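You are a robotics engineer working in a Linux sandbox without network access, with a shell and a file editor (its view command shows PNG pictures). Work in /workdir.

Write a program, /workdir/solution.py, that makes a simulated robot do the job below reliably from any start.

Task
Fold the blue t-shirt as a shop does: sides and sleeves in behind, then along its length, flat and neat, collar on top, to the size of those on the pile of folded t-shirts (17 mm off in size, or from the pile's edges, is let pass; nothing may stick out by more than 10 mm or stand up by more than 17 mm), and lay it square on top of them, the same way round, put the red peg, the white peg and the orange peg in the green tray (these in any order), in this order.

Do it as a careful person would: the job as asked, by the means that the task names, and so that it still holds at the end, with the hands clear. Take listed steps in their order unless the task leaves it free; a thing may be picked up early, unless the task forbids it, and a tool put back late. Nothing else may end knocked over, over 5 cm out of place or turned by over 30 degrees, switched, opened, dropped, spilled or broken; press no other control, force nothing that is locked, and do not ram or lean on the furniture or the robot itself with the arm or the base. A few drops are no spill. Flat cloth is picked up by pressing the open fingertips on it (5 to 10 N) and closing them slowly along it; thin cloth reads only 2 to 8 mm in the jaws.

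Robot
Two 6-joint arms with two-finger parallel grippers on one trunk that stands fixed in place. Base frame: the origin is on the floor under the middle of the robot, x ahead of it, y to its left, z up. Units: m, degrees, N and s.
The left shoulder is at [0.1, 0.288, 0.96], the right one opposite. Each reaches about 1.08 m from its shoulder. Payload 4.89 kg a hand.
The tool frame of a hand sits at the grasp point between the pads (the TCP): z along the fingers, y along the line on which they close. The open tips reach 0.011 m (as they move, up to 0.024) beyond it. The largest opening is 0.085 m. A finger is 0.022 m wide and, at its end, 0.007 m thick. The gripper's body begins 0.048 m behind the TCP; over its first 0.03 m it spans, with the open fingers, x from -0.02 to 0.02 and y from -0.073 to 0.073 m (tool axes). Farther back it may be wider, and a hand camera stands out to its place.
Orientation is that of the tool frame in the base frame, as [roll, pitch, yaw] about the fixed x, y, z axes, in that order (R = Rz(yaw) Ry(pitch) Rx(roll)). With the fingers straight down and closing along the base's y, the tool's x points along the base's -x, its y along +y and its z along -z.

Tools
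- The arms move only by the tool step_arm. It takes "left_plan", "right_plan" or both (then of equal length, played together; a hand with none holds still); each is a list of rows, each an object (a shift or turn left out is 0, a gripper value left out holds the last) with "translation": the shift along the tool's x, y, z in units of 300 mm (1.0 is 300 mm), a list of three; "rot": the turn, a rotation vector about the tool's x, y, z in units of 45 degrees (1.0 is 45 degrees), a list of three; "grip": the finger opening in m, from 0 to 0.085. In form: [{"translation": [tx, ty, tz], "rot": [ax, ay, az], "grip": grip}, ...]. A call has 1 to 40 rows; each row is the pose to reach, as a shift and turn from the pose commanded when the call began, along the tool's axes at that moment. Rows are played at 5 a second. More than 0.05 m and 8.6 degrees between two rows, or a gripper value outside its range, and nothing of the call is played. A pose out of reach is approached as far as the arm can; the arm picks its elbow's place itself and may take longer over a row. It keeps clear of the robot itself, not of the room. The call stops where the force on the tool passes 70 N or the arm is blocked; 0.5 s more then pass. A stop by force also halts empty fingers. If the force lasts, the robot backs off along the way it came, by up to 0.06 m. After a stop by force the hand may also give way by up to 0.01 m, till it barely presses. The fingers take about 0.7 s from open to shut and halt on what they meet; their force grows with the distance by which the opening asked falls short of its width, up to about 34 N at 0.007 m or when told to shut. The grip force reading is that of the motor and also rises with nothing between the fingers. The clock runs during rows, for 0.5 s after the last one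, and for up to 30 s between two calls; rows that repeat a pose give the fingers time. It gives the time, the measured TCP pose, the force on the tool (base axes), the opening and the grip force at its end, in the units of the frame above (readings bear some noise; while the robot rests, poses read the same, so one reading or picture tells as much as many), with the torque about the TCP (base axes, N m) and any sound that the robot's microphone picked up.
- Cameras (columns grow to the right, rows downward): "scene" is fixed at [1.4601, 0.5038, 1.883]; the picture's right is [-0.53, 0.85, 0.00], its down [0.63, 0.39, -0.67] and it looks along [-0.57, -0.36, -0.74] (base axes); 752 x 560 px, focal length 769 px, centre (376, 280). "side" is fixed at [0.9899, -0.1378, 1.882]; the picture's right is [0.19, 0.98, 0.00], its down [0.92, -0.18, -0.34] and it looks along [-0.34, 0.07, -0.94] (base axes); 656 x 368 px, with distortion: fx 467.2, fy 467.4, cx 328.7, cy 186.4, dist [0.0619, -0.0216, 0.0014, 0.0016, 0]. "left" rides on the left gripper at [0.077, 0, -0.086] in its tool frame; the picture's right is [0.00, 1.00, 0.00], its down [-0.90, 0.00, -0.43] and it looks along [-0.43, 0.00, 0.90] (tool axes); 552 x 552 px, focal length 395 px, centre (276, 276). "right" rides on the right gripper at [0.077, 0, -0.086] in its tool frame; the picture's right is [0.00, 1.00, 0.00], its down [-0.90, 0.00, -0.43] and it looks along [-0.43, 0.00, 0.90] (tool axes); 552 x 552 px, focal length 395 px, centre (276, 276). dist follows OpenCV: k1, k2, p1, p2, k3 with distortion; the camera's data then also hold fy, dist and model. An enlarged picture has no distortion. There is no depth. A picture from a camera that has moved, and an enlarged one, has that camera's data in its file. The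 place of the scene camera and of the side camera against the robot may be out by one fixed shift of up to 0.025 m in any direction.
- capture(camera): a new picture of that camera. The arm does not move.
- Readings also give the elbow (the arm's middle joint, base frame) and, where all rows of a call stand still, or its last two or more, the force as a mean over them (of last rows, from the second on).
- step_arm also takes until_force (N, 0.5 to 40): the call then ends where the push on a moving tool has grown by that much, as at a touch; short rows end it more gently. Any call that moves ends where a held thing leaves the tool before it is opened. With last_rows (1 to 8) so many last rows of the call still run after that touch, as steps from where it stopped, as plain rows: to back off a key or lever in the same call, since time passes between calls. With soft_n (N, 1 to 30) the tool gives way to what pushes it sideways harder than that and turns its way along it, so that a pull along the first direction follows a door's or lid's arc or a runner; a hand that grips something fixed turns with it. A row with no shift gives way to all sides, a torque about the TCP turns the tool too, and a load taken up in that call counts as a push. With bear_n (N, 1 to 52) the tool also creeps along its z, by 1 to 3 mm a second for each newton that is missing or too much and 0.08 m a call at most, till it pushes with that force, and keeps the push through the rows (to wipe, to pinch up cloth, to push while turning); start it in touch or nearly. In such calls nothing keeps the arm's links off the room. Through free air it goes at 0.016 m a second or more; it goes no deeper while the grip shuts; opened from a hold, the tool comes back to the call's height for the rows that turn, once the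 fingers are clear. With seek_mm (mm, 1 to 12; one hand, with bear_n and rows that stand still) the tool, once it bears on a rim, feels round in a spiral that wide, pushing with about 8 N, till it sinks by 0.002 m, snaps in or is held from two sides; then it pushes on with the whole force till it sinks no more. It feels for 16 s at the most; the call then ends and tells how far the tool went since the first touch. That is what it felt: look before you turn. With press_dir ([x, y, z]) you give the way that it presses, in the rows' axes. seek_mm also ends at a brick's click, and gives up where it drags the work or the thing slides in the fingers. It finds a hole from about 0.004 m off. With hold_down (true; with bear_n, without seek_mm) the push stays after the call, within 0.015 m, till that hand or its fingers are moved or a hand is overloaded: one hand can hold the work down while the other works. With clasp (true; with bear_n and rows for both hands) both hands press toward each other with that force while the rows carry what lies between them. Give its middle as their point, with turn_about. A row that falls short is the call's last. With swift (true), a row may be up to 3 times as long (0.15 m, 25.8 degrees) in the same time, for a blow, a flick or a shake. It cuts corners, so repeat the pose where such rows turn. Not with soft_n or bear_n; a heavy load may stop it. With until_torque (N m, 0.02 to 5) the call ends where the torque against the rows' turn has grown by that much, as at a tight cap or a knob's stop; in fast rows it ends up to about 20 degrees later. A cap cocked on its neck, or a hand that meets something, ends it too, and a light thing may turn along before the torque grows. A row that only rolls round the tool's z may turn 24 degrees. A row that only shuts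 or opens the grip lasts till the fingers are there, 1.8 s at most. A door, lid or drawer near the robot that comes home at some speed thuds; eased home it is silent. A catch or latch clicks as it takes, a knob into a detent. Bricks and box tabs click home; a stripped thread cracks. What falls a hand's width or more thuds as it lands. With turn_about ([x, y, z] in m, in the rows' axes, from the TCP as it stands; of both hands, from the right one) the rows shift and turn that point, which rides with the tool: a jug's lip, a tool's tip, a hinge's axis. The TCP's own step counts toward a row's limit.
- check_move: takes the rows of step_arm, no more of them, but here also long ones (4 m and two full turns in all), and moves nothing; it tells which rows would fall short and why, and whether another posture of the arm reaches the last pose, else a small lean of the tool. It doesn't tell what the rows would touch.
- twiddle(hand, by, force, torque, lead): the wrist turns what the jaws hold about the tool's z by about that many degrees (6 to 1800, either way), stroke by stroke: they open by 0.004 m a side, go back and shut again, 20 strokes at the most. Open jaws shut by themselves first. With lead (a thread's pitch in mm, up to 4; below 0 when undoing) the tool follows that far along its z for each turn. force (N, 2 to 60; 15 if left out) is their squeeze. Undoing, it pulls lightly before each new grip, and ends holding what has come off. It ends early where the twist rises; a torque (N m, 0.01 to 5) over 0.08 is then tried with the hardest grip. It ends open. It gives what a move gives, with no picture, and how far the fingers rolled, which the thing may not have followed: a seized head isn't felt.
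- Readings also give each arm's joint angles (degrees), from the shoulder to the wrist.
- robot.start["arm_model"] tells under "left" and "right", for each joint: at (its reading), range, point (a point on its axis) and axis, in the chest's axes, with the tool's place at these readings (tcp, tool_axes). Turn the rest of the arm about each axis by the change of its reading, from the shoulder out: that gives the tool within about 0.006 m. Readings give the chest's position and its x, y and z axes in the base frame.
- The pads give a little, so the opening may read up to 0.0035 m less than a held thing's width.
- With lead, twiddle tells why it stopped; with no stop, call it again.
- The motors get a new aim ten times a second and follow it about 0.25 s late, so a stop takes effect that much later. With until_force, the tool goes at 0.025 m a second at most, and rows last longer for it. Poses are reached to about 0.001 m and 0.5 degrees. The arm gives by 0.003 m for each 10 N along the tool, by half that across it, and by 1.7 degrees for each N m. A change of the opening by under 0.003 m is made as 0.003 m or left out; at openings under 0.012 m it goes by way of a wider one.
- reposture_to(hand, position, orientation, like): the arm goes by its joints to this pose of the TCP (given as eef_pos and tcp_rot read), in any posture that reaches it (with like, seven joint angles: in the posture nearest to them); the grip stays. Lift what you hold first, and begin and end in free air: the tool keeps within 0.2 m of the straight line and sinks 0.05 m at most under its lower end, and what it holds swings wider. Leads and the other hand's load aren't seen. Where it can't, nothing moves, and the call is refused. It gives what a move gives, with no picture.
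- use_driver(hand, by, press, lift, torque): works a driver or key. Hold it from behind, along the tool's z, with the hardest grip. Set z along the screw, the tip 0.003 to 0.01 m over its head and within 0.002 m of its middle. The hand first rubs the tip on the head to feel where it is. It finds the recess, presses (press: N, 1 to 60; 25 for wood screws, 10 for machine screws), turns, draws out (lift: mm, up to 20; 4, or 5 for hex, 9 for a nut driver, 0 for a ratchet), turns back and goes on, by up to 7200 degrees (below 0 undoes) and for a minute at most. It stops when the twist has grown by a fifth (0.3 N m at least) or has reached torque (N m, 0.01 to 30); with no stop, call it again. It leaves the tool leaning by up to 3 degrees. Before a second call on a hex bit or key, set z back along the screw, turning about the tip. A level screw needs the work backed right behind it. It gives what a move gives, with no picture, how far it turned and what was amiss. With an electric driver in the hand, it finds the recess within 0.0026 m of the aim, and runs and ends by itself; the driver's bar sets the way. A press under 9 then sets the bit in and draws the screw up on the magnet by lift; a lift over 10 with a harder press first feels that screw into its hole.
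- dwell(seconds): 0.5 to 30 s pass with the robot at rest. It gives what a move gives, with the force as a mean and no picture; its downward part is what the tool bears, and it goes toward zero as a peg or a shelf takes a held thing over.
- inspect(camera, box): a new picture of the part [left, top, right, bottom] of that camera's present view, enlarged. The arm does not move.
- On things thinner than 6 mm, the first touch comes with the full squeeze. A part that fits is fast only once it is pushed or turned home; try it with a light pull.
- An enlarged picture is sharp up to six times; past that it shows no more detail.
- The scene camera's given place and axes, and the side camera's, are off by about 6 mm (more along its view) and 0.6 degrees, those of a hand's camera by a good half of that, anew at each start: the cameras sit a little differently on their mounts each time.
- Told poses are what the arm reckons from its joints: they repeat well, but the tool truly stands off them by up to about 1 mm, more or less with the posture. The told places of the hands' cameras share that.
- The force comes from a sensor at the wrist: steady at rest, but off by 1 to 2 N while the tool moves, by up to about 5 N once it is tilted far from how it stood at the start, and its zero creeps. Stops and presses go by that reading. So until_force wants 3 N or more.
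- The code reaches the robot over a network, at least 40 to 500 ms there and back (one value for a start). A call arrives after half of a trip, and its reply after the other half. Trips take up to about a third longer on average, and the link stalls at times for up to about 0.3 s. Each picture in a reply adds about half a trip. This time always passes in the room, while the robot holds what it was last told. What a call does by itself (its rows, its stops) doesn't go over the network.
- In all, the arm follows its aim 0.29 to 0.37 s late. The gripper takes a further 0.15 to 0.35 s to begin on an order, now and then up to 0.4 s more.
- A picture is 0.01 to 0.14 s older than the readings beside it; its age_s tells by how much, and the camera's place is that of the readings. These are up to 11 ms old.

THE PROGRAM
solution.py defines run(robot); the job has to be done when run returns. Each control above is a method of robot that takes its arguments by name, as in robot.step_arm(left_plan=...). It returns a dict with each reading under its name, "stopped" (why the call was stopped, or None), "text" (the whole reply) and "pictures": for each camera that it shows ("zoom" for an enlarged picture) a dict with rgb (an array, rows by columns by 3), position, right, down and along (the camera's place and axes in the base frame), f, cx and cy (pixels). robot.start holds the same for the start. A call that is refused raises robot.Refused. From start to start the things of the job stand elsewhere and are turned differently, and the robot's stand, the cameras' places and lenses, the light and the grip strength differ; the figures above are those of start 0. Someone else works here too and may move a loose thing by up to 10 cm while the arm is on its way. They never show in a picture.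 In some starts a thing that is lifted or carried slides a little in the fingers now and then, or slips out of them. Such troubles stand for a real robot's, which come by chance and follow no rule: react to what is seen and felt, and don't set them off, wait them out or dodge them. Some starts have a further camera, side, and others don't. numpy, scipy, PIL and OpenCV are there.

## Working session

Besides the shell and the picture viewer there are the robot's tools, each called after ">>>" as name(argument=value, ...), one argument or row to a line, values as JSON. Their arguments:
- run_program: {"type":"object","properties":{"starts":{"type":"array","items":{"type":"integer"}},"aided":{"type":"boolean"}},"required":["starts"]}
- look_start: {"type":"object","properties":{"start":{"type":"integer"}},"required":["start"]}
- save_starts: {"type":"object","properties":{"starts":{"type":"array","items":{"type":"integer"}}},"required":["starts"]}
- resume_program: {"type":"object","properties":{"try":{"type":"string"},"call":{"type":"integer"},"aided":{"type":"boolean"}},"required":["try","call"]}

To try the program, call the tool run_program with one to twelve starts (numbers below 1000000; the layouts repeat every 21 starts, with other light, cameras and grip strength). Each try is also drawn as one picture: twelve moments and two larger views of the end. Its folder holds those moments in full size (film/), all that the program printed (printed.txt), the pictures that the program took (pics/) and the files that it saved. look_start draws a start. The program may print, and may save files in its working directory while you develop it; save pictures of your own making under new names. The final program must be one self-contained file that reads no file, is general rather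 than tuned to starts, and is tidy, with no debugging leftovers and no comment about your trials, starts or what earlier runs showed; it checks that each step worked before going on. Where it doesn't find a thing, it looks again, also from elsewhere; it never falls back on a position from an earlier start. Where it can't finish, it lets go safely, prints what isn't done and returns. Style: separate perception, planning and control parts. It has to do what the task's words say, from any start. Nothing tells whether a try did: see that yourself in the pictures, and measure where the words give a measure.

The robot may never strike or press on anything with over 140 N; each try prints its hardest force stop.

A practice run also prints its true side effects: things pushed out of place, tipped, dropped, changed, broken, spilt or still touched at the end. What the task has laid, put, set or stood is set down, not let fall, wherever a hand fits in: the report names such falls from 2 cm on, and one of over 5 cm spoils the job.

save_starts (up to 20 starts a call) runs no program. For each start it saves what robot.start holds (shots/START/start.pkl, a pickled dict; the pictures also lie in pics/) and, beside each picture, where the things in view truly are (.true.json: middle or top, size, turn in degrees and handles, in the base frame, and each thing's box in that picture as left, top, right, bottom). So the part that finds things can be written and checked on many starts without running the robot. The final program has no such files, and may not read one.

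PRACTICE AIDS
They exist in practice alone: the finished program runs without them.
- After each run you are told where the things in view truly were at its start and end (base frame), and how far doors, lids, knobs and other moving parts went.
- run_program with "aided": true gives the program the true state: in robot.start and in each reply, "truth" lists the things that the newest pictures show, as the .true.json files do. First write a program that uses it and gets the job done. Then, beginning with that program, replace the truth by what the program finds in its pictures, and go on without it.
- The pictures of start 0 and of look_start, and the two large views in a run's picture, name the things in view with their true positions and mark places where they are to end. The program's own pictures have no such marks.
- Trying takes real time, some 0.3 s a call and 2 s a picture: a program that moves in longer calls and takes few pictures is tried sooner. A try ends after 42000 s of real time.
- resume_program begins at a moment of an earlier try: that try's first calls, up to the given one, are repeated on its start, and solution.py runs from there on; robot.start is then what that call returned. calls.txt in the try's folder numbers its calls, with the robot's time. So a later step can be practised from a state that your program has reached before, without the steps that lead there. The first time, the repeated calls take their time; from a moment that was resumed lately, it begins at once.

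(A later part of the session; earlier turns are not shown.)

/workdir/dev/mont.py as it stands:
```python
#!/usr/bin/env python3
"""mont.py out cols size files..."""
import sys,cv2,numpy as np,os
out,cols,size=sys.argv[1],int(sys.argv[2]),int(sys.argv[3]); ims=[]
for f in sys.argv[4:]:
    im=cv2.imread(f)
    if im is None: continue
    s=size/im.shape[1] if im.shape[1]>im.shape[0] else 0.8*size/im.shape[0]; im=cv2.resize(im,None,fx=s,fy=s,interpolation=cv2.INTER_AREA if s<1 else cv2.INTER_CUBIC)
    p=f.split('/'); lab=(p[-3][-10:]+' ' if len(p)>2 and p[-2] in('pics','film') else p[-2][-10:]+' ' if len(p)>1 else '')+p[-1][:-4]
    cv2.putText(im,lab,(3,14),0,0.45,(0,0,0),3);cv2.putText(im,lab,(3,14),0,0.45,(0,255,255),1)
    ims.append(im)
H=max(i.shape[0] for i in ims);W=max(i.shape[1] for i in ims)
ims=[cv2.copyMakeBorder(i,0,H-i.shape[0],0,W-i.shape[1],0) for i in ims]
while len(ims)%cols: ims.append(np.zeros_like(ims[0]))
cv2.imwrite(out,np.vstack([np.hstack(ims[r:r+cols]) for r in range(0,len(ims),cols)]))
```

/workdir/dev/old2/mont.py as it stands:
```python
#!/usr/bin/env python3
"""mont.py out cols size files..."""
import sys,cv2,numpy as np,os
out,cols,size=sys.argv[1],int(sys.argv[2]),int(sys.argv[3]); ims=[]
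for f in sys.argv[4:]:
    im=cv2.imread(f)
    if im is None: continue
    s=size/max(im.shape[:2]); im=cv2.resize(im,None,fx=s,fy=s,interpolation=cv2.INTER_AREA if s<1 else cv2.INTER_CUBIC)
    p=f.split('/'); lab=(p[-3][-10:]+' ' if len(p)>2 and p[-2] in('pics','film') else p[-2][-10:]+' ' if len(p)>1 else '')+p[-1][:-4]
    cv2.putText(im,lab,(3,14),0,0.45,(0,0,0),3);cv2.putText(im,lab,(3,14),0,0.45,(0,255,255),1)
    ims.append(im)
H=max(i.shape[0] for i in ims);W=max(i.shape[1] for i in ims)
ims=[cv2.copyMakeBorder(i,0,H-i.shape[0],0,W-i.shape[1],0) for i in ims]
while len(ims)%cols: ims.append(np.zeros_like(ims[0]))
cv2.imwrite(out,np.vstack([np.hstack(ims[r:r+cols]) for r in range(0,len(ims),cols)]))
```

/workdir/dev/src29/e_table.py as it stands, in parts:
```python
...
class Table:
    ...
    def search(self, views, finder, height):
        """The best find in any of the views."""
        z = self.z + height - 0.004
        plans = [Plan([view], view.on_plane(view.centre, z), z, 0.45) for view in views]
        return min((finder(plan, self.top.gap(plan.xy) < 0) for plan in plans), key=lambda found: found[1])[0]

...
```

View /workdir/tmp/a.png

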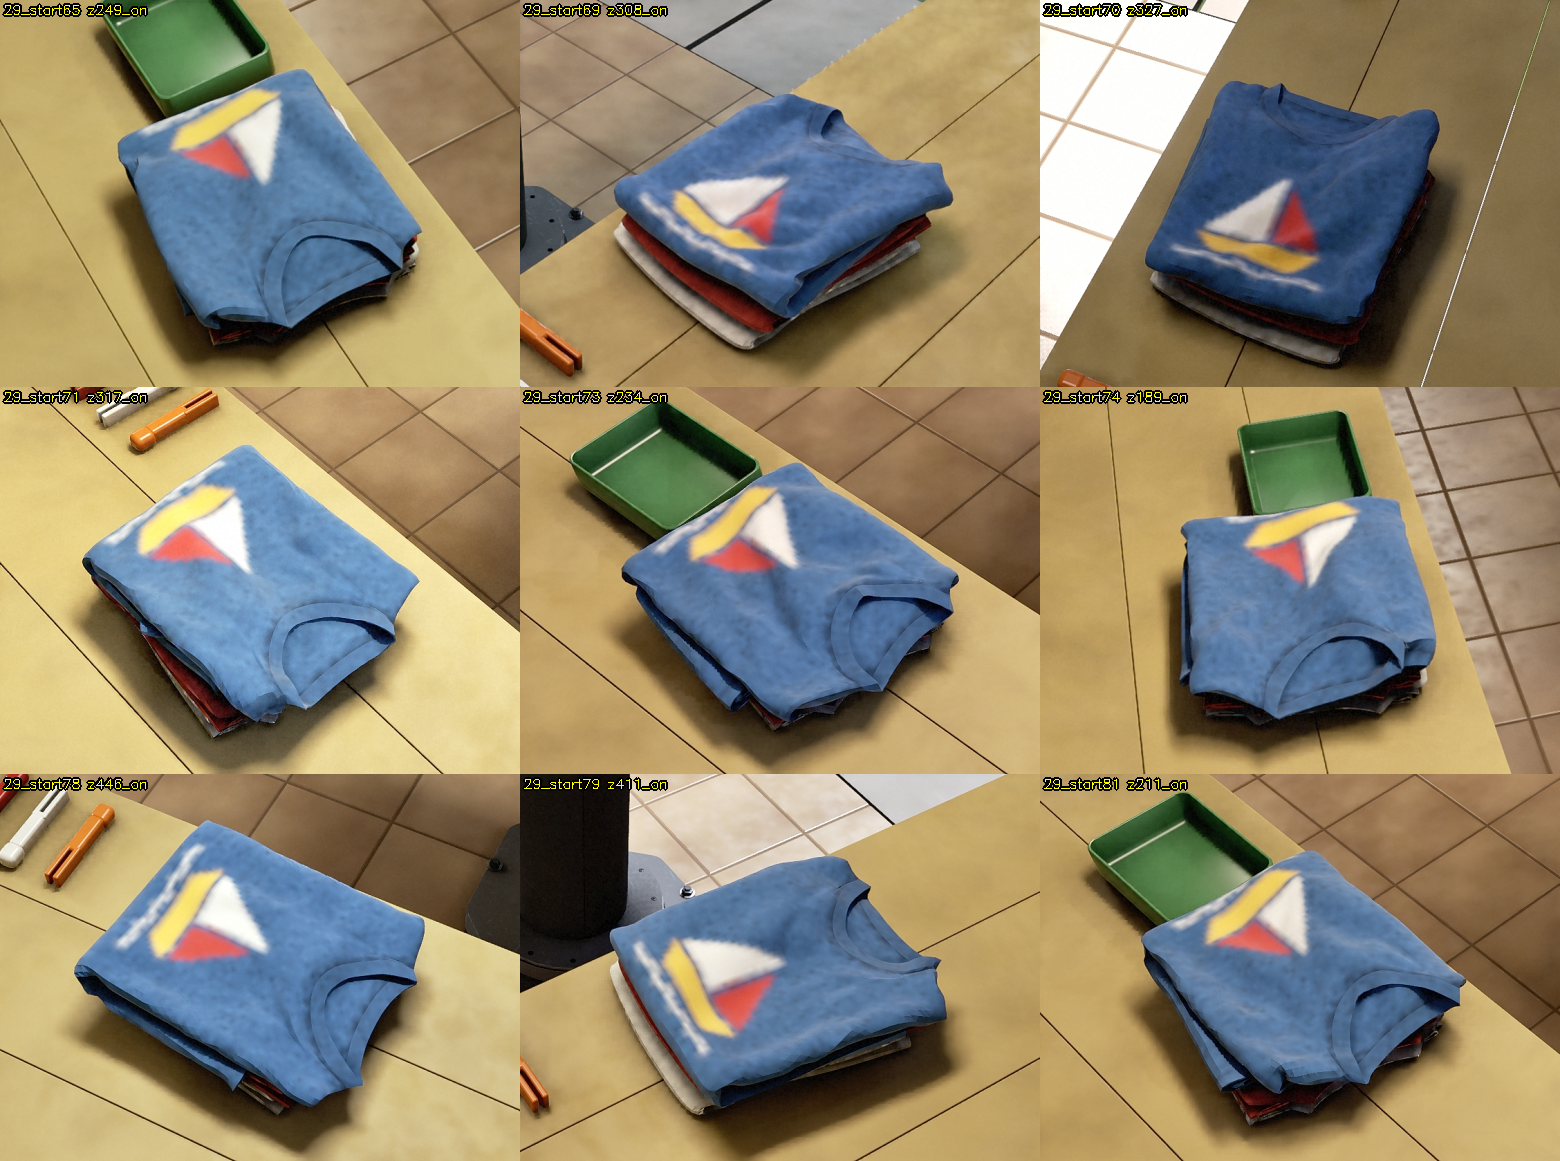

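```bash
cd /workdir; sed -n '890,1110p' runs/029_start81/log.txt | grep -v PIC | cut -c1-210
```

```text
   span 0.49836074270992425
#716 t1447+2.3 6r R12629 | l [0.953 0.305 1.061] [-8 45 -6] F[-0.3 -0.2 -2.7] w0.0039 | r [ 0.954 -0.185  1.06 ] [15 43 11] F[-1.1  3.6  0.2] w0.0029  
#717 t1451+4.2 13r R12673 | l [0.644 0.305 0.757] [-11  20  -4] F[ 0.8 -1.8 -0.6] w0.0039 | r [ 0.644 -0.186  0.756] [22 19  7] F[-0.1  2.9  0.2] w0.0021  
#718 t1452+1.5 3r R12684 | l [0.644 0.305 0.761] [-11  20  -4] F[ 0.5  0.1 -1.2] w0.0281 | r [ 0.644 -0.186  0.76 ] [22 19  8] F[-0.2  1.   0.8] w0.0281  
#719 t1454+1.2 1r R12690 | l [0.626 0.308 0.791] [-11  20  -4] F[ 0.1 -0.1 -2.1] w0.0281 | r [ 0.628 -0.193  0.79 ] [22 19  7] F[0.6 1.7 0.6] w0.0281  
NOT DONE folding the t-shirt onto the pile the t-shirt could not be folded
#720 t1456+2.0 6r R12693  
#721 t1458+1.9 5r R12694 | r [ 0.905 -0.423  1.026] [0 2 0] F[0.4 0.8 0.1] w0.0853  
   found pile [ 0.911 -0.425] 205.6
#723 t1460+2.5 5r R12697  
#724 t1462+2.0 6r R12699 | l [0.995 0.425 1.077] [ 0 25  0] F[ 0.1  1.4 -1.1] w0.0853  
   found basket [1.14  0.427] 0
#726 t1464+2.1 4r R12701 | l [1.043 0.543 0.843] [ 0 19  0] F[ 0.3 -0.3 -0.5] w0.0499  
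#727 t1467+2.8 3r R12703 | l [1.043 0.543 0.793] [ 0 19  0] F[-0.4  0.  -1. ] w0.0499  
#728 t1469+1.9 1r R12705 | l [1.043 0.543 0.793] [ 0 19  0] F[-0.1 -0.2 -1.2] w0.006  
#729 t1472+3.4 13r R12709 | l [0.798 0.553 0.793] [-7 19 -3] F[ 1.3  0.2 -1.1] w0.006  
#730 t1474+1.5 1r R12711 | l [0.798 0.554 0.793] [-8 19 -3] F[ 0.5  0.  -1.4] w0.04  
#731 t1475+1.4 3r R12712 | l [0.798 0.554 0.853] [-8 19 -3] F[ 0.1 -0.1 -2.4] w0.04  
#732 t1478+2.3 4r R12714 | l [0.857 0.425 1.11 ] [0 2 1] F[-0.2 -0.1 -0.5] w0.0853  
   found basket [0.884 0.43 ] -6
#734 t1480+2.5 5r R12716  
#735 t1482+1.7 4r R12717 | r [ 0.733 -0.394  0.931] [  0 -12  -1] F[-0.1  0.   0.9] w0.0853  
   found tray [ 0.678 -0.392] -90.0
#737 t1484+2.8 4r R12720 | l [0.697 0.437 0.913] [  0 -12   0] F[ 0.3 -0.8 -0.5] w0.0853  
   found red peg [0.645 0.579] 2.4
   slide peg red 0.015000000000000003
#739 t1487+2.6 6r R12722 | l [0.645 0.583 0.799] [93  0  0] F[ 0.   0.  -0.8] w0.0408  
#740 t1490+2.7 4r R12725 | l [0.646 0.583 0.758] [92  0  0] F[-0.2 -0.6  0.4] w0.0408 stopped in row 4 (left hand): the force on the tool changed by as much as was asked; the commanded pose now li 
#741 t1491+1.2 2r R12726 | l [0.645 0.597 0.758] [93  0  0] F[-0.7 -4.7  8.8] w0.0408  
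#742 t1493+2.4 3r R12728 | l [0.644 0.598 0.804] [92  0  0] F[ 0.5 -0.5 -1.5] w0.0408  
#743 t1496+2.1 5r R12729 | r [ 0.732 -0.393  0.931] [  0 -12   0] F[ 0.3 -0.3 -0.4] w0.0853  
   found tray [ 0.679 -0.392] -90.0
#745 t1498+2.1 4r R12731 | l [0.698 0.593 0.912] [  0 -12   0] F[ 0.1 -0.1 -1.6] w0.0853  
   found red peg [0.646 0.59 ] 3.4
#747 t1500+2.2 2r R12733 | l [0.646 0.59  0.79 ] [3 0 0] F[ 0.3 -0.5 -0.6] w0.0403  
#748 t1502+2.5 3r R12735 | l [0.646 0.59  0.759] [3 0 0] F[0.  0.2 0.7] w0.0403 stopped in row 3 (left hand): the force on the tool changed by as much as was asked; the commanded pose now li 
#749 t1504+1.2 2r R12737 | l [0.646 0.59  0.762] [3 0 0] F[ 0.5  0.3 -1.1] w0.0403  
#750 t1505+1.4 1r R12738 | l [0.646 0.59  0.762] [3 0 0] F[ 0.5  0.4 -1.2] w0.0125  
#751 t1506+1.5 1r R12739 | l [0.646 0.59  0.762] [3 0 0] F[ 0.6  0.5 -1.2] w0.0252  
#752 t1508+1.4 3r R12740 | l [0.645 0.59  0.812] [3 0 0] F[-0.5 -0.3 -1.5] w0.0252  
#753 t1511+2.9 5r R12742 | r [ 0.732 -0.392  0.932] [  0 -12   0] F[0.2 0.  0.6] w0.0853  
   found tray [ 0.678 -0.392] -90.0
#755 t1514+2.8 4r R12745 | l [0.699 0.591 0.913] [  0 -12   0] F[ 0.1 -0.6 -0.8] w0.0853  
   found red peg [0.645 0.591] 2.4
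#757 t1517+3.2 2r R12748 | l [0.645 0.592 0.79 ] [2 0 0] F[ 0.3 -0.4 -0.6] w0.04  
#758 t1519+2.5 3r R12750 | l [0.645 0.591 0.759] [3 0 0] F[0.1 0.7 1.6] w0.04 stopped in row 3 (left hand): the force on the tool changed by as much as was asked; the commanded pose now li 
#759 t1520+1.2 2r R12751 | l [0.645 0.591 0.761] [2 0 0] F[ 0.2 -0.1 -0.8] w0.04  
#760 t1522+1.6 1r R12752 | l [0.645 0.591 0.761] [2 0 0] F[ 0.1 -0.1 -0.8] w0.012  
#761 t1524+1.5 1r R12754 | l [0.645 0.591 0.761] [2 0 0] F[ 0.1  0.  -1.1] w0.0252  
#762 t1525+1.4 3r R12755 | l [0.645 0.591 0.812] [2 0 0] F[-0.5 -0.5 -1.7] w0.0252  
#763 t1527+2.0 5r R12757 | r [ 0.731 -0.391  0.93 ] [  0 -12   0] F[-0.5  0.4  0.5] w0.0853  
   found tray [ 0.678 -0.392] -90.0
#765 t1529+2.0 4r R12759 | l [0.699 0.591 0.911] [  0 -12   0] F[ 0.4 -0.6 -0.8] w0.0848  
   found red peg [0.645 0.591] 2.5
#767 t1531+2.2 2r R12761 | l [0.645 0.591 0.79 ] [2 0 0] F[-0.7 -0.2 -0.4] w0.0403  
#768 t1534+2.5 3r R12763 | l [0.645 0.591 0.759] [2 0 0] F[-0.1  0.4  1.1] w0.0403 stopped in row 3 (left hand): the force on the tool changed by as much as was asked; the commanded pose now li 
#769 t1535+1.3 2r R12765 | l [0.645 0.591 0.762] [2 0 0] F[ 0.6 -0.2 -0.7] w0.0403  
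#770 t1536+1.6 1r R12766 | l [0.645 0.591 0.762] [2 0 0] F[ 0.4 -0.2 -0.8] w0.0125  
#771 t1538+1.4 1r R12767 | l [0.645 0.591 0.762] [2 0 0] F[ 0.2 -0.4 -0.7] w0.0252  
#772 t1539+1.5 3r R12768 | l [0.645 0.591 0.811] [2 0 0] F[ 0.2  0.1 -1. ] w0.0252  
#773 t1541+1.9 5r R12770 | r [ 0.731 -0.391  0.929] [  0 -12   0] F[ 0.2 -0.2  0.6] w0.0853  
   found tray [ 0.679 -0.392] -90.0
#775 t1543+2.1 4r R12772 | l [0.698 0.591 0.912] [  0 -12   0] F[ 0.  -0.1 -1.6] w0.0853  
   found red peg [0.645 0.591] 2.7
#777 t1546+2.2 2r R12774 | l [0.645 0.591 0.79 ] [3 0 0] F[ 0.1 -0.1 -0.8] w0.0403  
#778 t1548+2.4 3r R12777 | l [0.645 0.591 0.759] [3 0 0] F[ 0.3 -0.3  0.7] w0.0403 stopped in row 3 (left hand): the force on the tool changed by as much as was asked; the commanded pose now li 
#779 t1549+1.2 2r R12778 | l [0.645 0.591 0.762] [3 0 0] F[ 0.2 -0.1 -0.8] w0.0403  
#780 t1551+1.6 1r R12779 | l [0.645 0.591 0.762] [3 0 0] F[ 0.2  0.1 -0.7] w0.0125  
#781 t1552+1.5 1r R12780 | l [0.645 0.591 0.762] [3 0 0] F[ 0.3  0.  -0.6] w0.0255  
#782 t1554+1.4 3r R12781 | l [0.645 0.591 0.812] [3 0 0] F[ 0.2 -0.3 -1.8] w0.0255  
#783 t1556+2.3 5r R12783 | r [ 0.732 -0.392  0.929] [  0 -12   0] F[-0.4 -0.1  0.1] w0.0853  
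   found tray [ 0.678 -0.392] -90.0
#785 t1559+2.6 4r R12786 | l [0.698 0.591 0.912] [  0 -12   0] F[ 0.2 -0.7 -0.5] w0.0853  
   found red peg [0.645 0.591] 3.1
#787 t1561+2.2 2r R12788 | l [0.645 0.59  0.79 ] [3 0 0] F[ 0.  -0.1 -1.5] w0.04  
#788 t1563+2.4 3r R12790 | l [0.645 0.59  0.759] [3 0 0] F[-0.2  0.   0.8] w0.04 stopped in row 3 (left hand): the force on the tool changed by as much as was asked; the commanded pose now li 
#789 t1564+1.3 2r R12792 | l [0.646 0.59  0.761] [3 0 0] F[ 0.4  0.  -1.4] w0.04  
#790 t1566+1.6 1r R12793 | l [0.646 0.59  0.761] [3 0 0] F[ 0.3 -0.5 -1.2] w0.012  
#791 t1568+1.4 1r R12794 | l [0.646 0.59  0.761] [3 0 0] F[ 0.2 -0.1 -1.3] w0.0252  
#792 t1569+1.5 3r R12795 | l [0.645 0.59  0.811] [3 0 0] F[ 0.1 -0.1 -1.3] w0.0252  
#793 t1571+1.8 5r R12797 | r [ 0.73  -0.391  0.927] [  0 -12  -1] F[ 0.3 -0.6  0.1] w0.0853  
   found tray [ 0.678 -0.391] -90.0
#795 t1574+2.9 4r R12799 | l [0.698 0.591 0.913] [  0 -12   0] F[ 0.2 -0.6 -1.2] w0.0853  
   found red peg [0.646 0.591] 2.4
#797 t1577+3.1 2r R12802 | l [0.645 0.591 0.791] [3 0 0] F[-0.1  0.1 -0.7] w0.0403  
#798 t1579+2.4 3r R12804 | l [0.646 0.591 0.759] [3 0 0] F[ 0.3  0.2 -0.1] w0.0403 stopped in row 3 (left hand): the force on the tool changed by as much as was asked; the commanded pose now li 
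#799 t1580+1.2 2r R12805 | l [0.646 0.591 0.762] [3 0 0] F[-0.1 -0.6 -1. ] w0.0403  
#800 t1582+1.6 1r R12807 | l [0.646 0.591 0.762] [3 0 0] F[ 0.  -0.4 -1. ] w0.0125  
#801 t1584+1.5 1r R12808 | l [0.646 0.591 0.762] [3 0 0] F[ 0.  -0.4 -1.1] w0.0252  
#802 t1585+1.4 3r R12809 | l [0.645 0.591 0.812] [3 0 0] F[ 0.3 -0.3 -1.3] w0.0252  
#803 t1588+2.8 5r R12811 | r [ 0.732 -0.391  0.933] [  0 -12   0] F[ 0.1 -0.4  0. ] w0.0853  
   found tray [ 0.679 -0.392] -90.0
#805 t1590+2.8 4r R12813 | l [0.7   0.592 0.912] [  0 -12   0] F[ 0.4 -0.7 -0.5] w0.0848  
   found red peg [0.645 0.591] 2.5
#807 t1593+2.2 2r R12816 | l [0.645 0.591 0.791] [2 0 0] F[ 0.4 -0.4 -1.9] w0.0395  
#808 t1595+2.5 3r R12818 | l [0.646 0.591 0.759] [3 0 0] F[-0.1  0.5  0.4] w0.0395 stopped in row 3 (left hand): the force on the tool changed by as much as was asked; the commanded pose now li 
#809 t1596+1.2 2r R12819 | l [0.646 0.591 0.762] [2 0 0] F[ 0.4 -0.1 -1.6] w0.0395  
#810 t1598+1.7 1r R12821 | l [0.646 0.591 0.762] [2 0 0] F[ 0.2  0.1 -1.8] w0.0117  
#811 t1600+1.4 1r R12822 | l [0.646 0.591 0.762] [2 0 0] F[ 0.6  0.  -1.2] w0.0247  
#812 t1601+1.4 3r R12823 | l [0.646 0.591 0.812] [2 0 0] F[-0.3  0.3 -1.6] w0.0247  
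#813 t1603+2.0 5r R12825 | r [ 0.733 -0.391  0.932] [  0 -12   0] F[-0.3 -0.3  0.7] w0.0853  
   found tray [ 0.678 -0.392] -90.0
#815 t1605+1.9 4r R12827 | l [0.699 0.591 0.912] [  0 -12   0] F[ 0.7 -0.3 -1. ] w0.0853  
   found red peg [0.645 0.591] 2.3
#817 t1607+2.2 2r R12829 | l [0.645 0.59  0.79 ] [2 0 0] F[ 0.4  0.  -0.5] w0.0403  
#818 t1609+2.4 3r R12831 | l [0.645 0.59  0.759] [2 0 0] F[-0.4 -0.1  0.4] w0.0403 stopped in row 3 (left hand): the force on the tool changed by as much as was asked; the commanded pose now li 
#819 t1611+1.3 2r R12832 | l [0.645 0.59  0.762] [2 0 0] F[-0.4 -0.4 -0.9] w0.0403  
#820 t1612+1.6 1r R12834 | l [0.645 0.59  0.762] [2 0 0] F[-0.2 -0.3 -0.9] w0.0125  
#821 t1614+1.4 1r R12835 | l [0.645 0.59  0.762] [2 0 0] F[-0.3 -0.4 -0.9] w0.0252  
#822 t1615+1.5 3r R12836 | l [0.645 0.59  0.812] [2 0 0] F[ 0.   0.5 -1.7] w0.0252  
#823 t1617+1.8 5r R12838 | r [ 0.731 -0.39   0.931] [  1 -12  -1] F[ 0.4 -0.6  0.7] w0.0853  
   found tray [ 0.678 -0.391] -90.0
#825 t1620+2.9 4r R12841 | l [0.697 0.591 0.913] [  0 -12   0] F[ 0.5 -0.6 -0.5] w0.0853  
   found red peg [0.645 0.59 ] 2.6
#827 t1622+2.4 2r R12843 | l [0.645 0.589 0.789] [2 0 0] F[ 0.4 -0.2 -0.5] w0.0403  
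#828 t1625+2.5 3r R12846 | l [0.646 0.59  0.759] [2 0 0] F[ 0.4 -0.1  0. ] w0.0403 stopped in row 3 (left hand): the force on the tool changed by as much as was asked; the commanded pose now li 
#829 t1626+1.2 2r R12847 | l [0.645 0.59  0.762] [2 0 0] F[ 0.1  0.6 -1.4] w0.0403  
#830 t1628+1.6 1r R12848 | l [0.645 0.59  0.762] [2 0 0] F[-0.2  0.5 -1.2] w0.0125  
#831 t1629+1.5 1r R12849 | l [0.645 0.59  0.762] [2 0 0] F[-0.2  0.6 -1.1] w0.0252  
#832 t1630+1.4 3r R12850 | l [0.645 0.59  0.812] [2 0 0] F[ 0.8 -0.1 -1.2] w0.0252  
#833 t1633+2.8 5r R12852 | r [ 0.732 -0.392  0.933] [  1 -11   0] F[1.2 0.6 0.6] w0.0853  
   found tray [ 0.679 -0.392] -90.0
#835 t1635+2.0 4r R12854 | l [0.699 0.59  0.911] [  0 -12   0] F[ 0.9 -0.6 -0.6] w0.0853  
   found red peg [0.646 0.59 ] 2.5
#837 t1638+3.1 2r R12857 | l [0.645 0.59  0.79 ] [3 0 0] F[ 0.1  0.2 -1.1] w0.0395  
#838 t1641+2.5 3r R12859 | l [0.646 0.591 0.759] [3 0 0] F[0.  1.3 0.7] w0.0395 stopped in row 3 (left hand): the force on the tool changed by as much as was asked; the commanded pose now li 
#839 t1642+1.2 2r R12861 | l [0.646 0.59  0.762] [3 0 0] F[-0.1  0.5 -0.7] w0.0395  
#840 t1644+1.5 1r R12862 | l [0.646 0.59  0.762] [3 0 0] F[-0.1  0.3 -0.9] w0.0117  
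#841 t1645+1.4 1r R12863 | l [0.646 0.59  0.762] [3 0 0] F[-0.1  0.3 -1.1] w0.0247  
#842 t1646+1.4 3r R12864 | l [0.646 0.591 0.812] [3 0 0] F[ 0.  -0.2 -1.4] w0.0247  
#843 t1649+2.8 5r R12866 | r [ 0.733 -0.391  0.934] [  1 -11   0] F[1.  0.4 0.2] w0.0853  
   found tray [ 0.678 -0.392] -90.0
#845 t1653+3.5 4r R12869 | l [0.699 0.59  0.912] [  0 -12   0] F[-0.4 -0.2 -1.1] w0.0853  
   found red peg [0.645 0.59 ] 4.4
#847 t1655+2.2 2r R12871 | l [0.646 0.59  0.79 ] [4 0 0] F[ 0.6 -0.5 -0.4] w0.04  
#848 t1658+2.6 3r R12874 | l [0.646 0.59  0.759] [4 0 0] F[0.6 0.4 0.6] w0.04 stopped in row 3 (left hand): the force on the tool changed by as much as was asked; the commanded pose now li 
#849 t1659+1.2 2r R12875 | l [0.646 0.589 0.761] [4 0 0] F[ 0.7 -0.5 -1.2] w0.04  
#850 t1660+1.6 1r R12876 | l [0.646 0.589 0.761] [4 0 0] F[ 0.9 -0.3 -1.3] w0.012  
#851 t1662+1.5 1r R12877 | l [0.646 0.589 0.761] [4 0 0] F[ 1.1 -0.3 -1.2] w0.0247  
#852 t1663+1.4 3r R12878 | l [0.646 0.589 0.812] [4 0 0] F[ 0.   0.1 -1. ] w0.0247  
#853 t1666+2.8 5r R12881 | r [ 0.731 -0.39   0.933] [  1 -11   0] F[-0.1  0.3  0. ] w0.0853  
   found tray [ 0.678 -0.392] -90.0
#855 t1669+2.8 4r R12883 | l [0.699 0.59  0.914] [  0 -12   0] F[ 0.3  0.  -0.8] w0.0848  
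   found red peg [0.645 0.591] 3.1
#857 t1672+3.1 2r R12886 | l [0.645 0.591 0.791] [3 0 0] F[-0.1  0.8 -0.1] w0.0395  
#858 t1674+2.6 3r R12888 | l [0.645 0.591 0.759] [3 0 0] F[0.4 1.1 0.1] w0.0395 stopped in row 3 (left hand): the force on the tool changed by as much as was asked; the commanded pose now li 
#859 t1676+1.2 2r R12890 | l [0.645 0.591 0.761] [3 0 0] F[ 0.   0.2 -1.2] w0.0395  
#860 t1677+1.4 1r R12891 | l [0.645 0.591 0.762] [3 0 0] F[-0.6  0.4 -0.9] w0.0117  
#861 t1679+1.9 1r R12892 | l [0.645 0.591 0.762] [3 0 0] F[-0.1  0.4 -0.9] w0.0247  
#862 t1680+1.4 3r R12893 | l [0.644 0.591 0.811] [3 0 0] F[-0.1  0.6 -1. ] w0.0247  
#863 t1682+1.8 5r R12895 | r [ 0.732 -0.39   0.932] [  1 -12  -1] F[ 0.5 -0.3  0.6] w0.0853  
   found tray [ 0.679 -0.392] -90.0
#865 t1684+1.9 4r R12897 | l [0.699 0.591 0.913] [  0 -12   0] F[ 0.7 -0.2 -0.9] w0.0853  
   found red peg [0.645 0.591] 2.4
#867 t1686+2.2 2r R12899 | l [0.645 0.591 0.791] [2 0 0] F[ 0.3  0.4 -1.1] w0.0395  
#868 t1689+2.5 3r R12901 | l [0.646 0.592 0.757] [2 0 0] F[-0.1 -0.2 -1. ] w0.0395 stopped in row 3 (left hand): the force on the tool changed by as much as was asked; the commanded pose now li 
#869 t1690+1.2 2r R12902 | l [0.645 0.591 0.761] [2 0 0] F[ 0.6 -0.4 -1.4] w0.0395  
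#870 t1692+1.7 1r R12903 | l [0.645 0.591 0.761] [2 0 0] F[ 0.5 -0.3 -1.2] w0.0117  
#871 t1693+1.4 1r R12904 | l [0.645 0.591 0.761] [2 0 0] F[ 0.7 -0.3 -1.4] w0.0247  
#872 t1694+1.4 3r R12905 | l [0.645 0.591 0.811] [2 0 0] F[ 0.2 -0.1 -1.4] w0.0247  
NOT DONE putting the red peg in the tray the red peg could not be moved
#873 t1696+1.9 4r R12907  
#874 t1698+1.8 4r R12908 | r [ 0.733 -0.389  0.932] [  1 -11   0] F[ 0.7 -1.   1.5] w0.0853  
   found tray [ 0.678 -0.392] -90.0
#876 t1701+2.8 4r R12910 | l [0.701 0.48  0.913] [  0 -12   0] F[ 0.2 -0.7 -0.6] w0.0853  
   found white peg [0.648 0.558] 2.7
   slide peg white -0.018000000000000002
#878 t1704+3.2 6r R12913 | l [0.649 0.554 0.798] [93  0  0] F[ 0.4  0.6 -0.5] w0.0403  
#879 t1707+2.6 4r R12915 | l [0.649 0.554 0.762] [93  0  0] F[0.1 0.5 1. ] w0.0408 stopped in row 4 (left hand): the force on the tool changed by as much as was asked; the commanded pose now li 
#880 t1708+1.3 2r R12917 | l [0.649 0.538 0.761] [93  0  0] F[-0.6  2.7  6. ] w0.0408  
#881 t1710+1.4 3r R12918 | l [0.649 0.536 0.809] [93  0  0] F[ 0.   0.3 -1.4] w0.0408  
#882 t1712+2.0 5r R12920 | r [ 0.732 -0.389  0.932] [  1 -12  -1] F[ 0.9 -0.5  0.3] w0.0853  
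   found tray [ 0.678 -0.392] -90.0
#884 t1714+2.8 4r R12922 | l [0.7   0.541 0.913] [  0 -12   0] F[ 0.6 -0.9 -0.4] w0.0853  
   found white peg [0.649 0.544] 3.0
#886 t1716+2.2 2r R12924 | l [0.648 0.545 0.791] [3 0 0] F[-0.3  0.4 -0.8] w0.04  
#887 t1719+2.6 3r R12927 | l [0.648 0.545 0.758] [3 0 0] F[0.  0.7 0.5] w0.04 stopped in row 3 (left hand): the force on the tool changed by as much as was asked; the commanded pose now li 
#888 t1720+1.2 2r R12928 | l [0.648 0.545 0.761] [3 0 0] F[ 0.5  0.2 -1.4] w0.04  
#889 t1722+1.6 1r R12929 | l [0.648 0.545 0.761] [3 0 0] F[ 0.7  0.  -1.5] w0.012  
#890 t1723+1.5 1r R12930 | l [0.648 0.545 0.761] [3 0 0] F[ 0.5  0.1 -1.3] w0.0247  
#891 t1725+1.4 3r R12931 | l [0.648 0.545 0.811] [3 0 0] F[ 0.8  0.2 -1.5] w0.0247  
#892 t1728+2.8 5r R12933 | r [ 0.732 -0.391  0.932] [  1 -11   0] F[ 0.7 -0.3  0.3] w0.0853  
   found tray [ 0.679 -0.392] -90.0
#894 t1731+3.5 4r R12937 | l [0.702 0.545 0.912] [  0 -12   0] F[ 0.8  0.2 -1.6] w0.0853  
```

```bash
cd /workdir; ls runs/029_start81/v7[3-5]* runs/029_start81/v10[0-2]*png; python dev/mont.py tmp/a.png 3 500 runs/029_start81/v738*.png runs/029_start81/v746*.png runs/029_start81/v877*.png runs/029_start81/v885*.png runs/029_start81/v101[3-8]*.png; grep -n "#101[0-9] \|#102[0-3] " -A1 runs/029_start81/log.txt | grep -v "^--" | cut -c1-250 | uniq
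```

```text
runs/029_start81/v1003_the_tray.png
runs/029_start81/v1005_the_white_peg.png
runs/029_start81/v100_sidehang.png
runs/029_start81/v1014_the_tray.png
runs/029_start81/v1016_the_orange_peg.png
runs/029_start81/v1022_the_tray.png
runs/029_start81/v1024_the_orange_peg.png
runs/029_start81/v733_the_basket.json
runs/029_start81/v733_the_basket.png
runs/029_start81/v736_the_tray.json
runs/029_start81/v736_the_tray.png
runs/029_start81/v738_the_red_peg.json
runs/029_start81/v738_the_red_peg.png
runs/029_start81/v744_the_tray.json
runs/029_start81/v744_the_tray.png
runs/029_start81/v746_the_red_peg.json
runs/029_start81/v746_the_red_peg.png
runs/029_start81/v754_the_tray.json
runs/029_start81/v754_the_tray.png
runs/029_start81/v756_the_red_peg.json
runs/029_start81/v756_the_red_peg.png
1249:#1010 t1915+1.4 1r R13108 | l [0.648 0.551 0.761] [1 0 0] F[ 1.   0.3 -1. ] w0.0252  
1250:#1011 t1916+1.4 3r R13109 | l [0.648 0.551 0.811] [1 0 0] F[ 0.9 -0.2 -1.3] w0.0252  
1251-NOT DONE putting the white peg in the tray the white peg could not be moved
1252:#1012 t1918+1.7 4r R13110  
1253:#1013 t1920+1.6 4r R13112 | r [ 0.733 -0.393  0.93 ] [  0 -12   0] F[0.7 0.  0.7] w0.0853  
1254:#1014 PIC right the_tray
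1255-   found tray [ 0.679 -0.392] -90.0
1256:#1015 t1922+3.0 4r R13115 | l [0.699 0.544 0.914] [  0 -12   0] F[ 1.3 -0.1 -0.8] w0.0853  
1257:#1016 PIC left the_orange_peg
1258-   found orange peg [0.647 0.527] 1.2
1260:#1017 t1926+3.2 6r R13118 | l [0.647 0.523 0.798] [91  0  0] F[ 0.2  0.5 -1. ] w0.0395  
1261:#1018 t1928+2.7 4r R13121 | l [0.647 0.523 0.759] [91  0  0] F[ 0.4 -0.2  1.3] w0.0395 stopped in row 4 (left hand): the force on the tool changed by as much as was asked; the commanded pose now li 
1262:#1019 t1930+1.4 2r R13122 | l [0.647 0.507 0.758] [91  0  0] F[0.3 0.3 0. ] w0.0395 stopped in row 2 (left hand): the force on the tool passed its limit at 70 N (the readings are from after the  
1263:#1020 t1931+1.4 3r R13124 | l [0.647 0.507 0.809] [91  0  0] F[-0.1  0.6 -2.1] w0.0395  
1264:#1021 t1934+2.8 5r R13126 | r [ 0.733 -0.392  0.933] [  0 -11   0] F[ 0.  -0.4  1. ] w0.0853  
1265:#1022 PIC right the_tray
1266-   found tray [ 0.679 -0.392] -90.0
1267:#1023 t1937+2.8 4r R13129 | l [0.7   0.505 0.913] [  0 -12   0] F[ 0.1  0.3 -0.6] w0.0853  
1268-#1024 PIC left the_orange_peg
```

View /workdir/tmp/a.png

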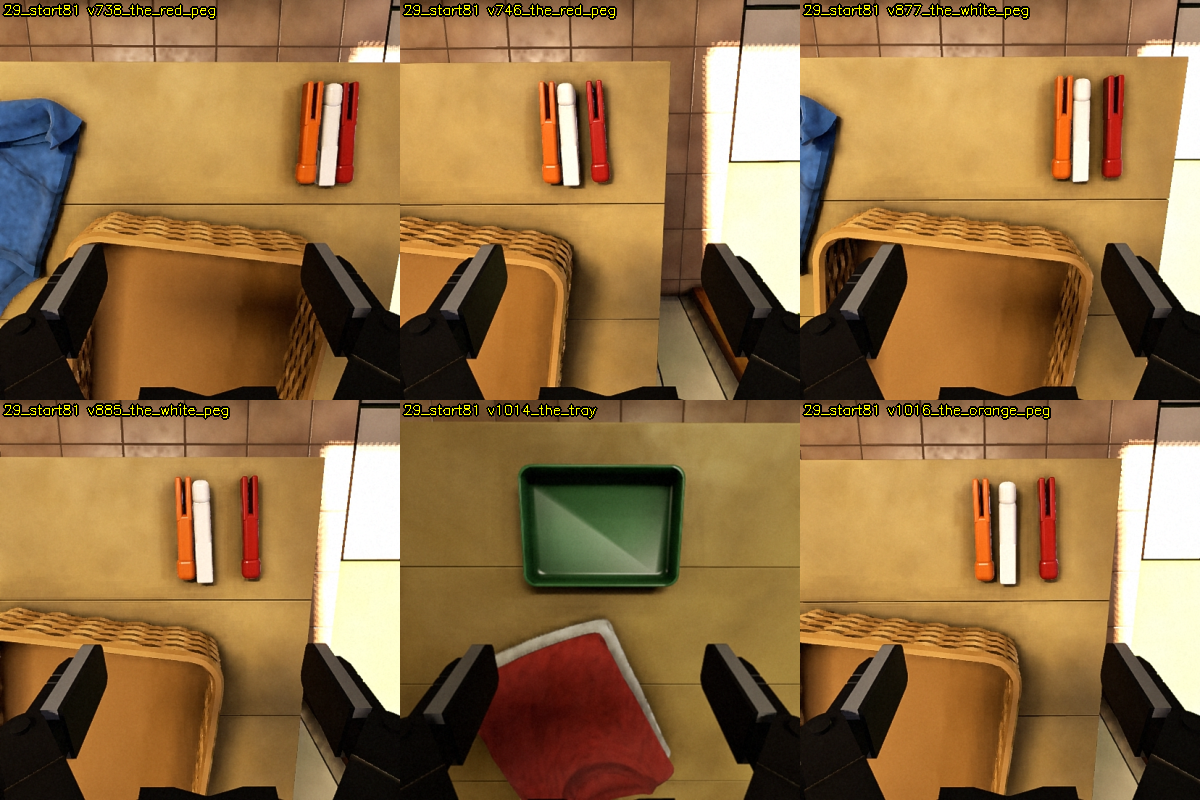

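```bash
cd /workdir; cat > dev/t_line.py <<'E'
import sys,re,glob
for f in sorted(sum([glob.glob(p) for p in sys.argv[1:]],[])):
    s=''
    for l in open(f):
        if ' PIC ' in l:
            tag=l.split()[3]
            s+={'dhang':' D','sidehang':'s','one':'1','strip':'2','front':'3'}.get(tag,'')
        elif l.startswith('TROUBLE'):
            w=l.split("'")[1] if "'" in l else l
            k={'land flat':'flat','straight':'near','neatly':'size','slipped':'slip','not caught':'catch','not pinched':'pinch','out of reach':'reach','stopped':'stop','as expected':'exp','square':'square','lie flat':'hump','basket':'basket'}
            s+='!'+next((v for a,v in k.items() if a in l),w[:20])+('(P)' if 'beside_pile' in l else '(S)' if 'check_stack' in l else '')+' '
        elif l.startswith('   off'): s+=' OK'
        elif l.startswith('NOT DONE'): s+=' ND['+l[9:40].strip()+']'
    t=[re.search(r' R(\d+)',l) for l in open(f)]; t=[x for x in t if x]
    print(f.split('/')[-2], re.sub(r'(\d)\1+',r'\1',s), 'R',t[-1].group(1) if t else '')
E
python dev/t_line.py 'runs/028*/log.txt' 'runs/029*/log.txt'
```

```text
028_start42  Dsss123 OK R 3787
028_start43  Dss123 OK R 3227
028_start45  Dss123 OK R 3576
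028_start46  D Dss123 OK R 3755
028_start47  Dss123 OK R 3166
028_start51  Ds123 OK ND[folding the t-shirt onto the pi] R 3532
028_start53  D Ds Dss123 OK ND[folding the t-shirt onto the pi] R 4164
028_start54  D D Dsss123 OK ND[putting the red peg in the tray] R 4748
028_start55  Ds Ds Ds D Dsss123!TROUBLE the t-shirt   D Ds ND[folding the t-shirt onto the pi] R 6515
028_start56  Ds Ds Ds Ds Dsss D D ND[folding the t-shirt onto the pi] R 6126
028_start59  D Dsss1!near ss123 OK R 4158
028_start61  Dss123 OK ND[folding the t-shirt onto the pi] R 3490
029_start63 !basket !basket !basket !basket !basket !basket !basket !basket !basket !basket !basket !basket !basket !basket !basket !basket !basket !basket !basket !basket !basket !basket !basket !basket !basket !basket !basket !basket !basket !basket !basket !basket  ND[folding the t-shirt onto the pi] ND[putting the basket back the bas] R 10499
029_start65  D Dss1!near ss123 OK R 6311
029_start67  Dsss1!near ss1!near ss1!near ss1!near ss1!near s Dssss1!near ss1!near ss1!near ss1!near ss1!near ssss D D ND[folding the t-shirt onto the pi] ND[putting the white peg in the tr] ND[putting the orange peg in the t] R 10694
029_start69  D D Dsss123 OK ND[putting the pile back the pile] R 6843
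029_start70  Dss123!size(P)  D Dsss123 OK R 8268
029_start71  D D D Ds Dss123 OK R 7643
029_start73  Ds Dss1!near ss123 OK ND[putting the white peg in the tr] R 6558
029_start74  Dss1!near ss123 OK R 5611
029_start78 !basket  Dssss123!size  D Dss123!size  D Dss123 OK R 9508
029_start79  Dss1!near ss123!size  D D Dsss123 OK R 8833
029_start81  Dss1!near ss123!size(S)  D Dsss123!size(P)  Dsss1!near ss1!near ss1!near ss1!near ss1!near ss1!near sssss Ds D ND[folding the t-shirt onto the pi] ND[putting the red peg in the tray] ND[putting the white peg in the tr] R 13339
029_start83  D Dsss1!near ss1!near ss1!near ss1!near ss1!near ss1!near sssss Ds Ds Ds!slip  Dssss123!size  D ND[folding the t-shirt onto the pi] ND[putting the orange peg in the t] R 12241
```

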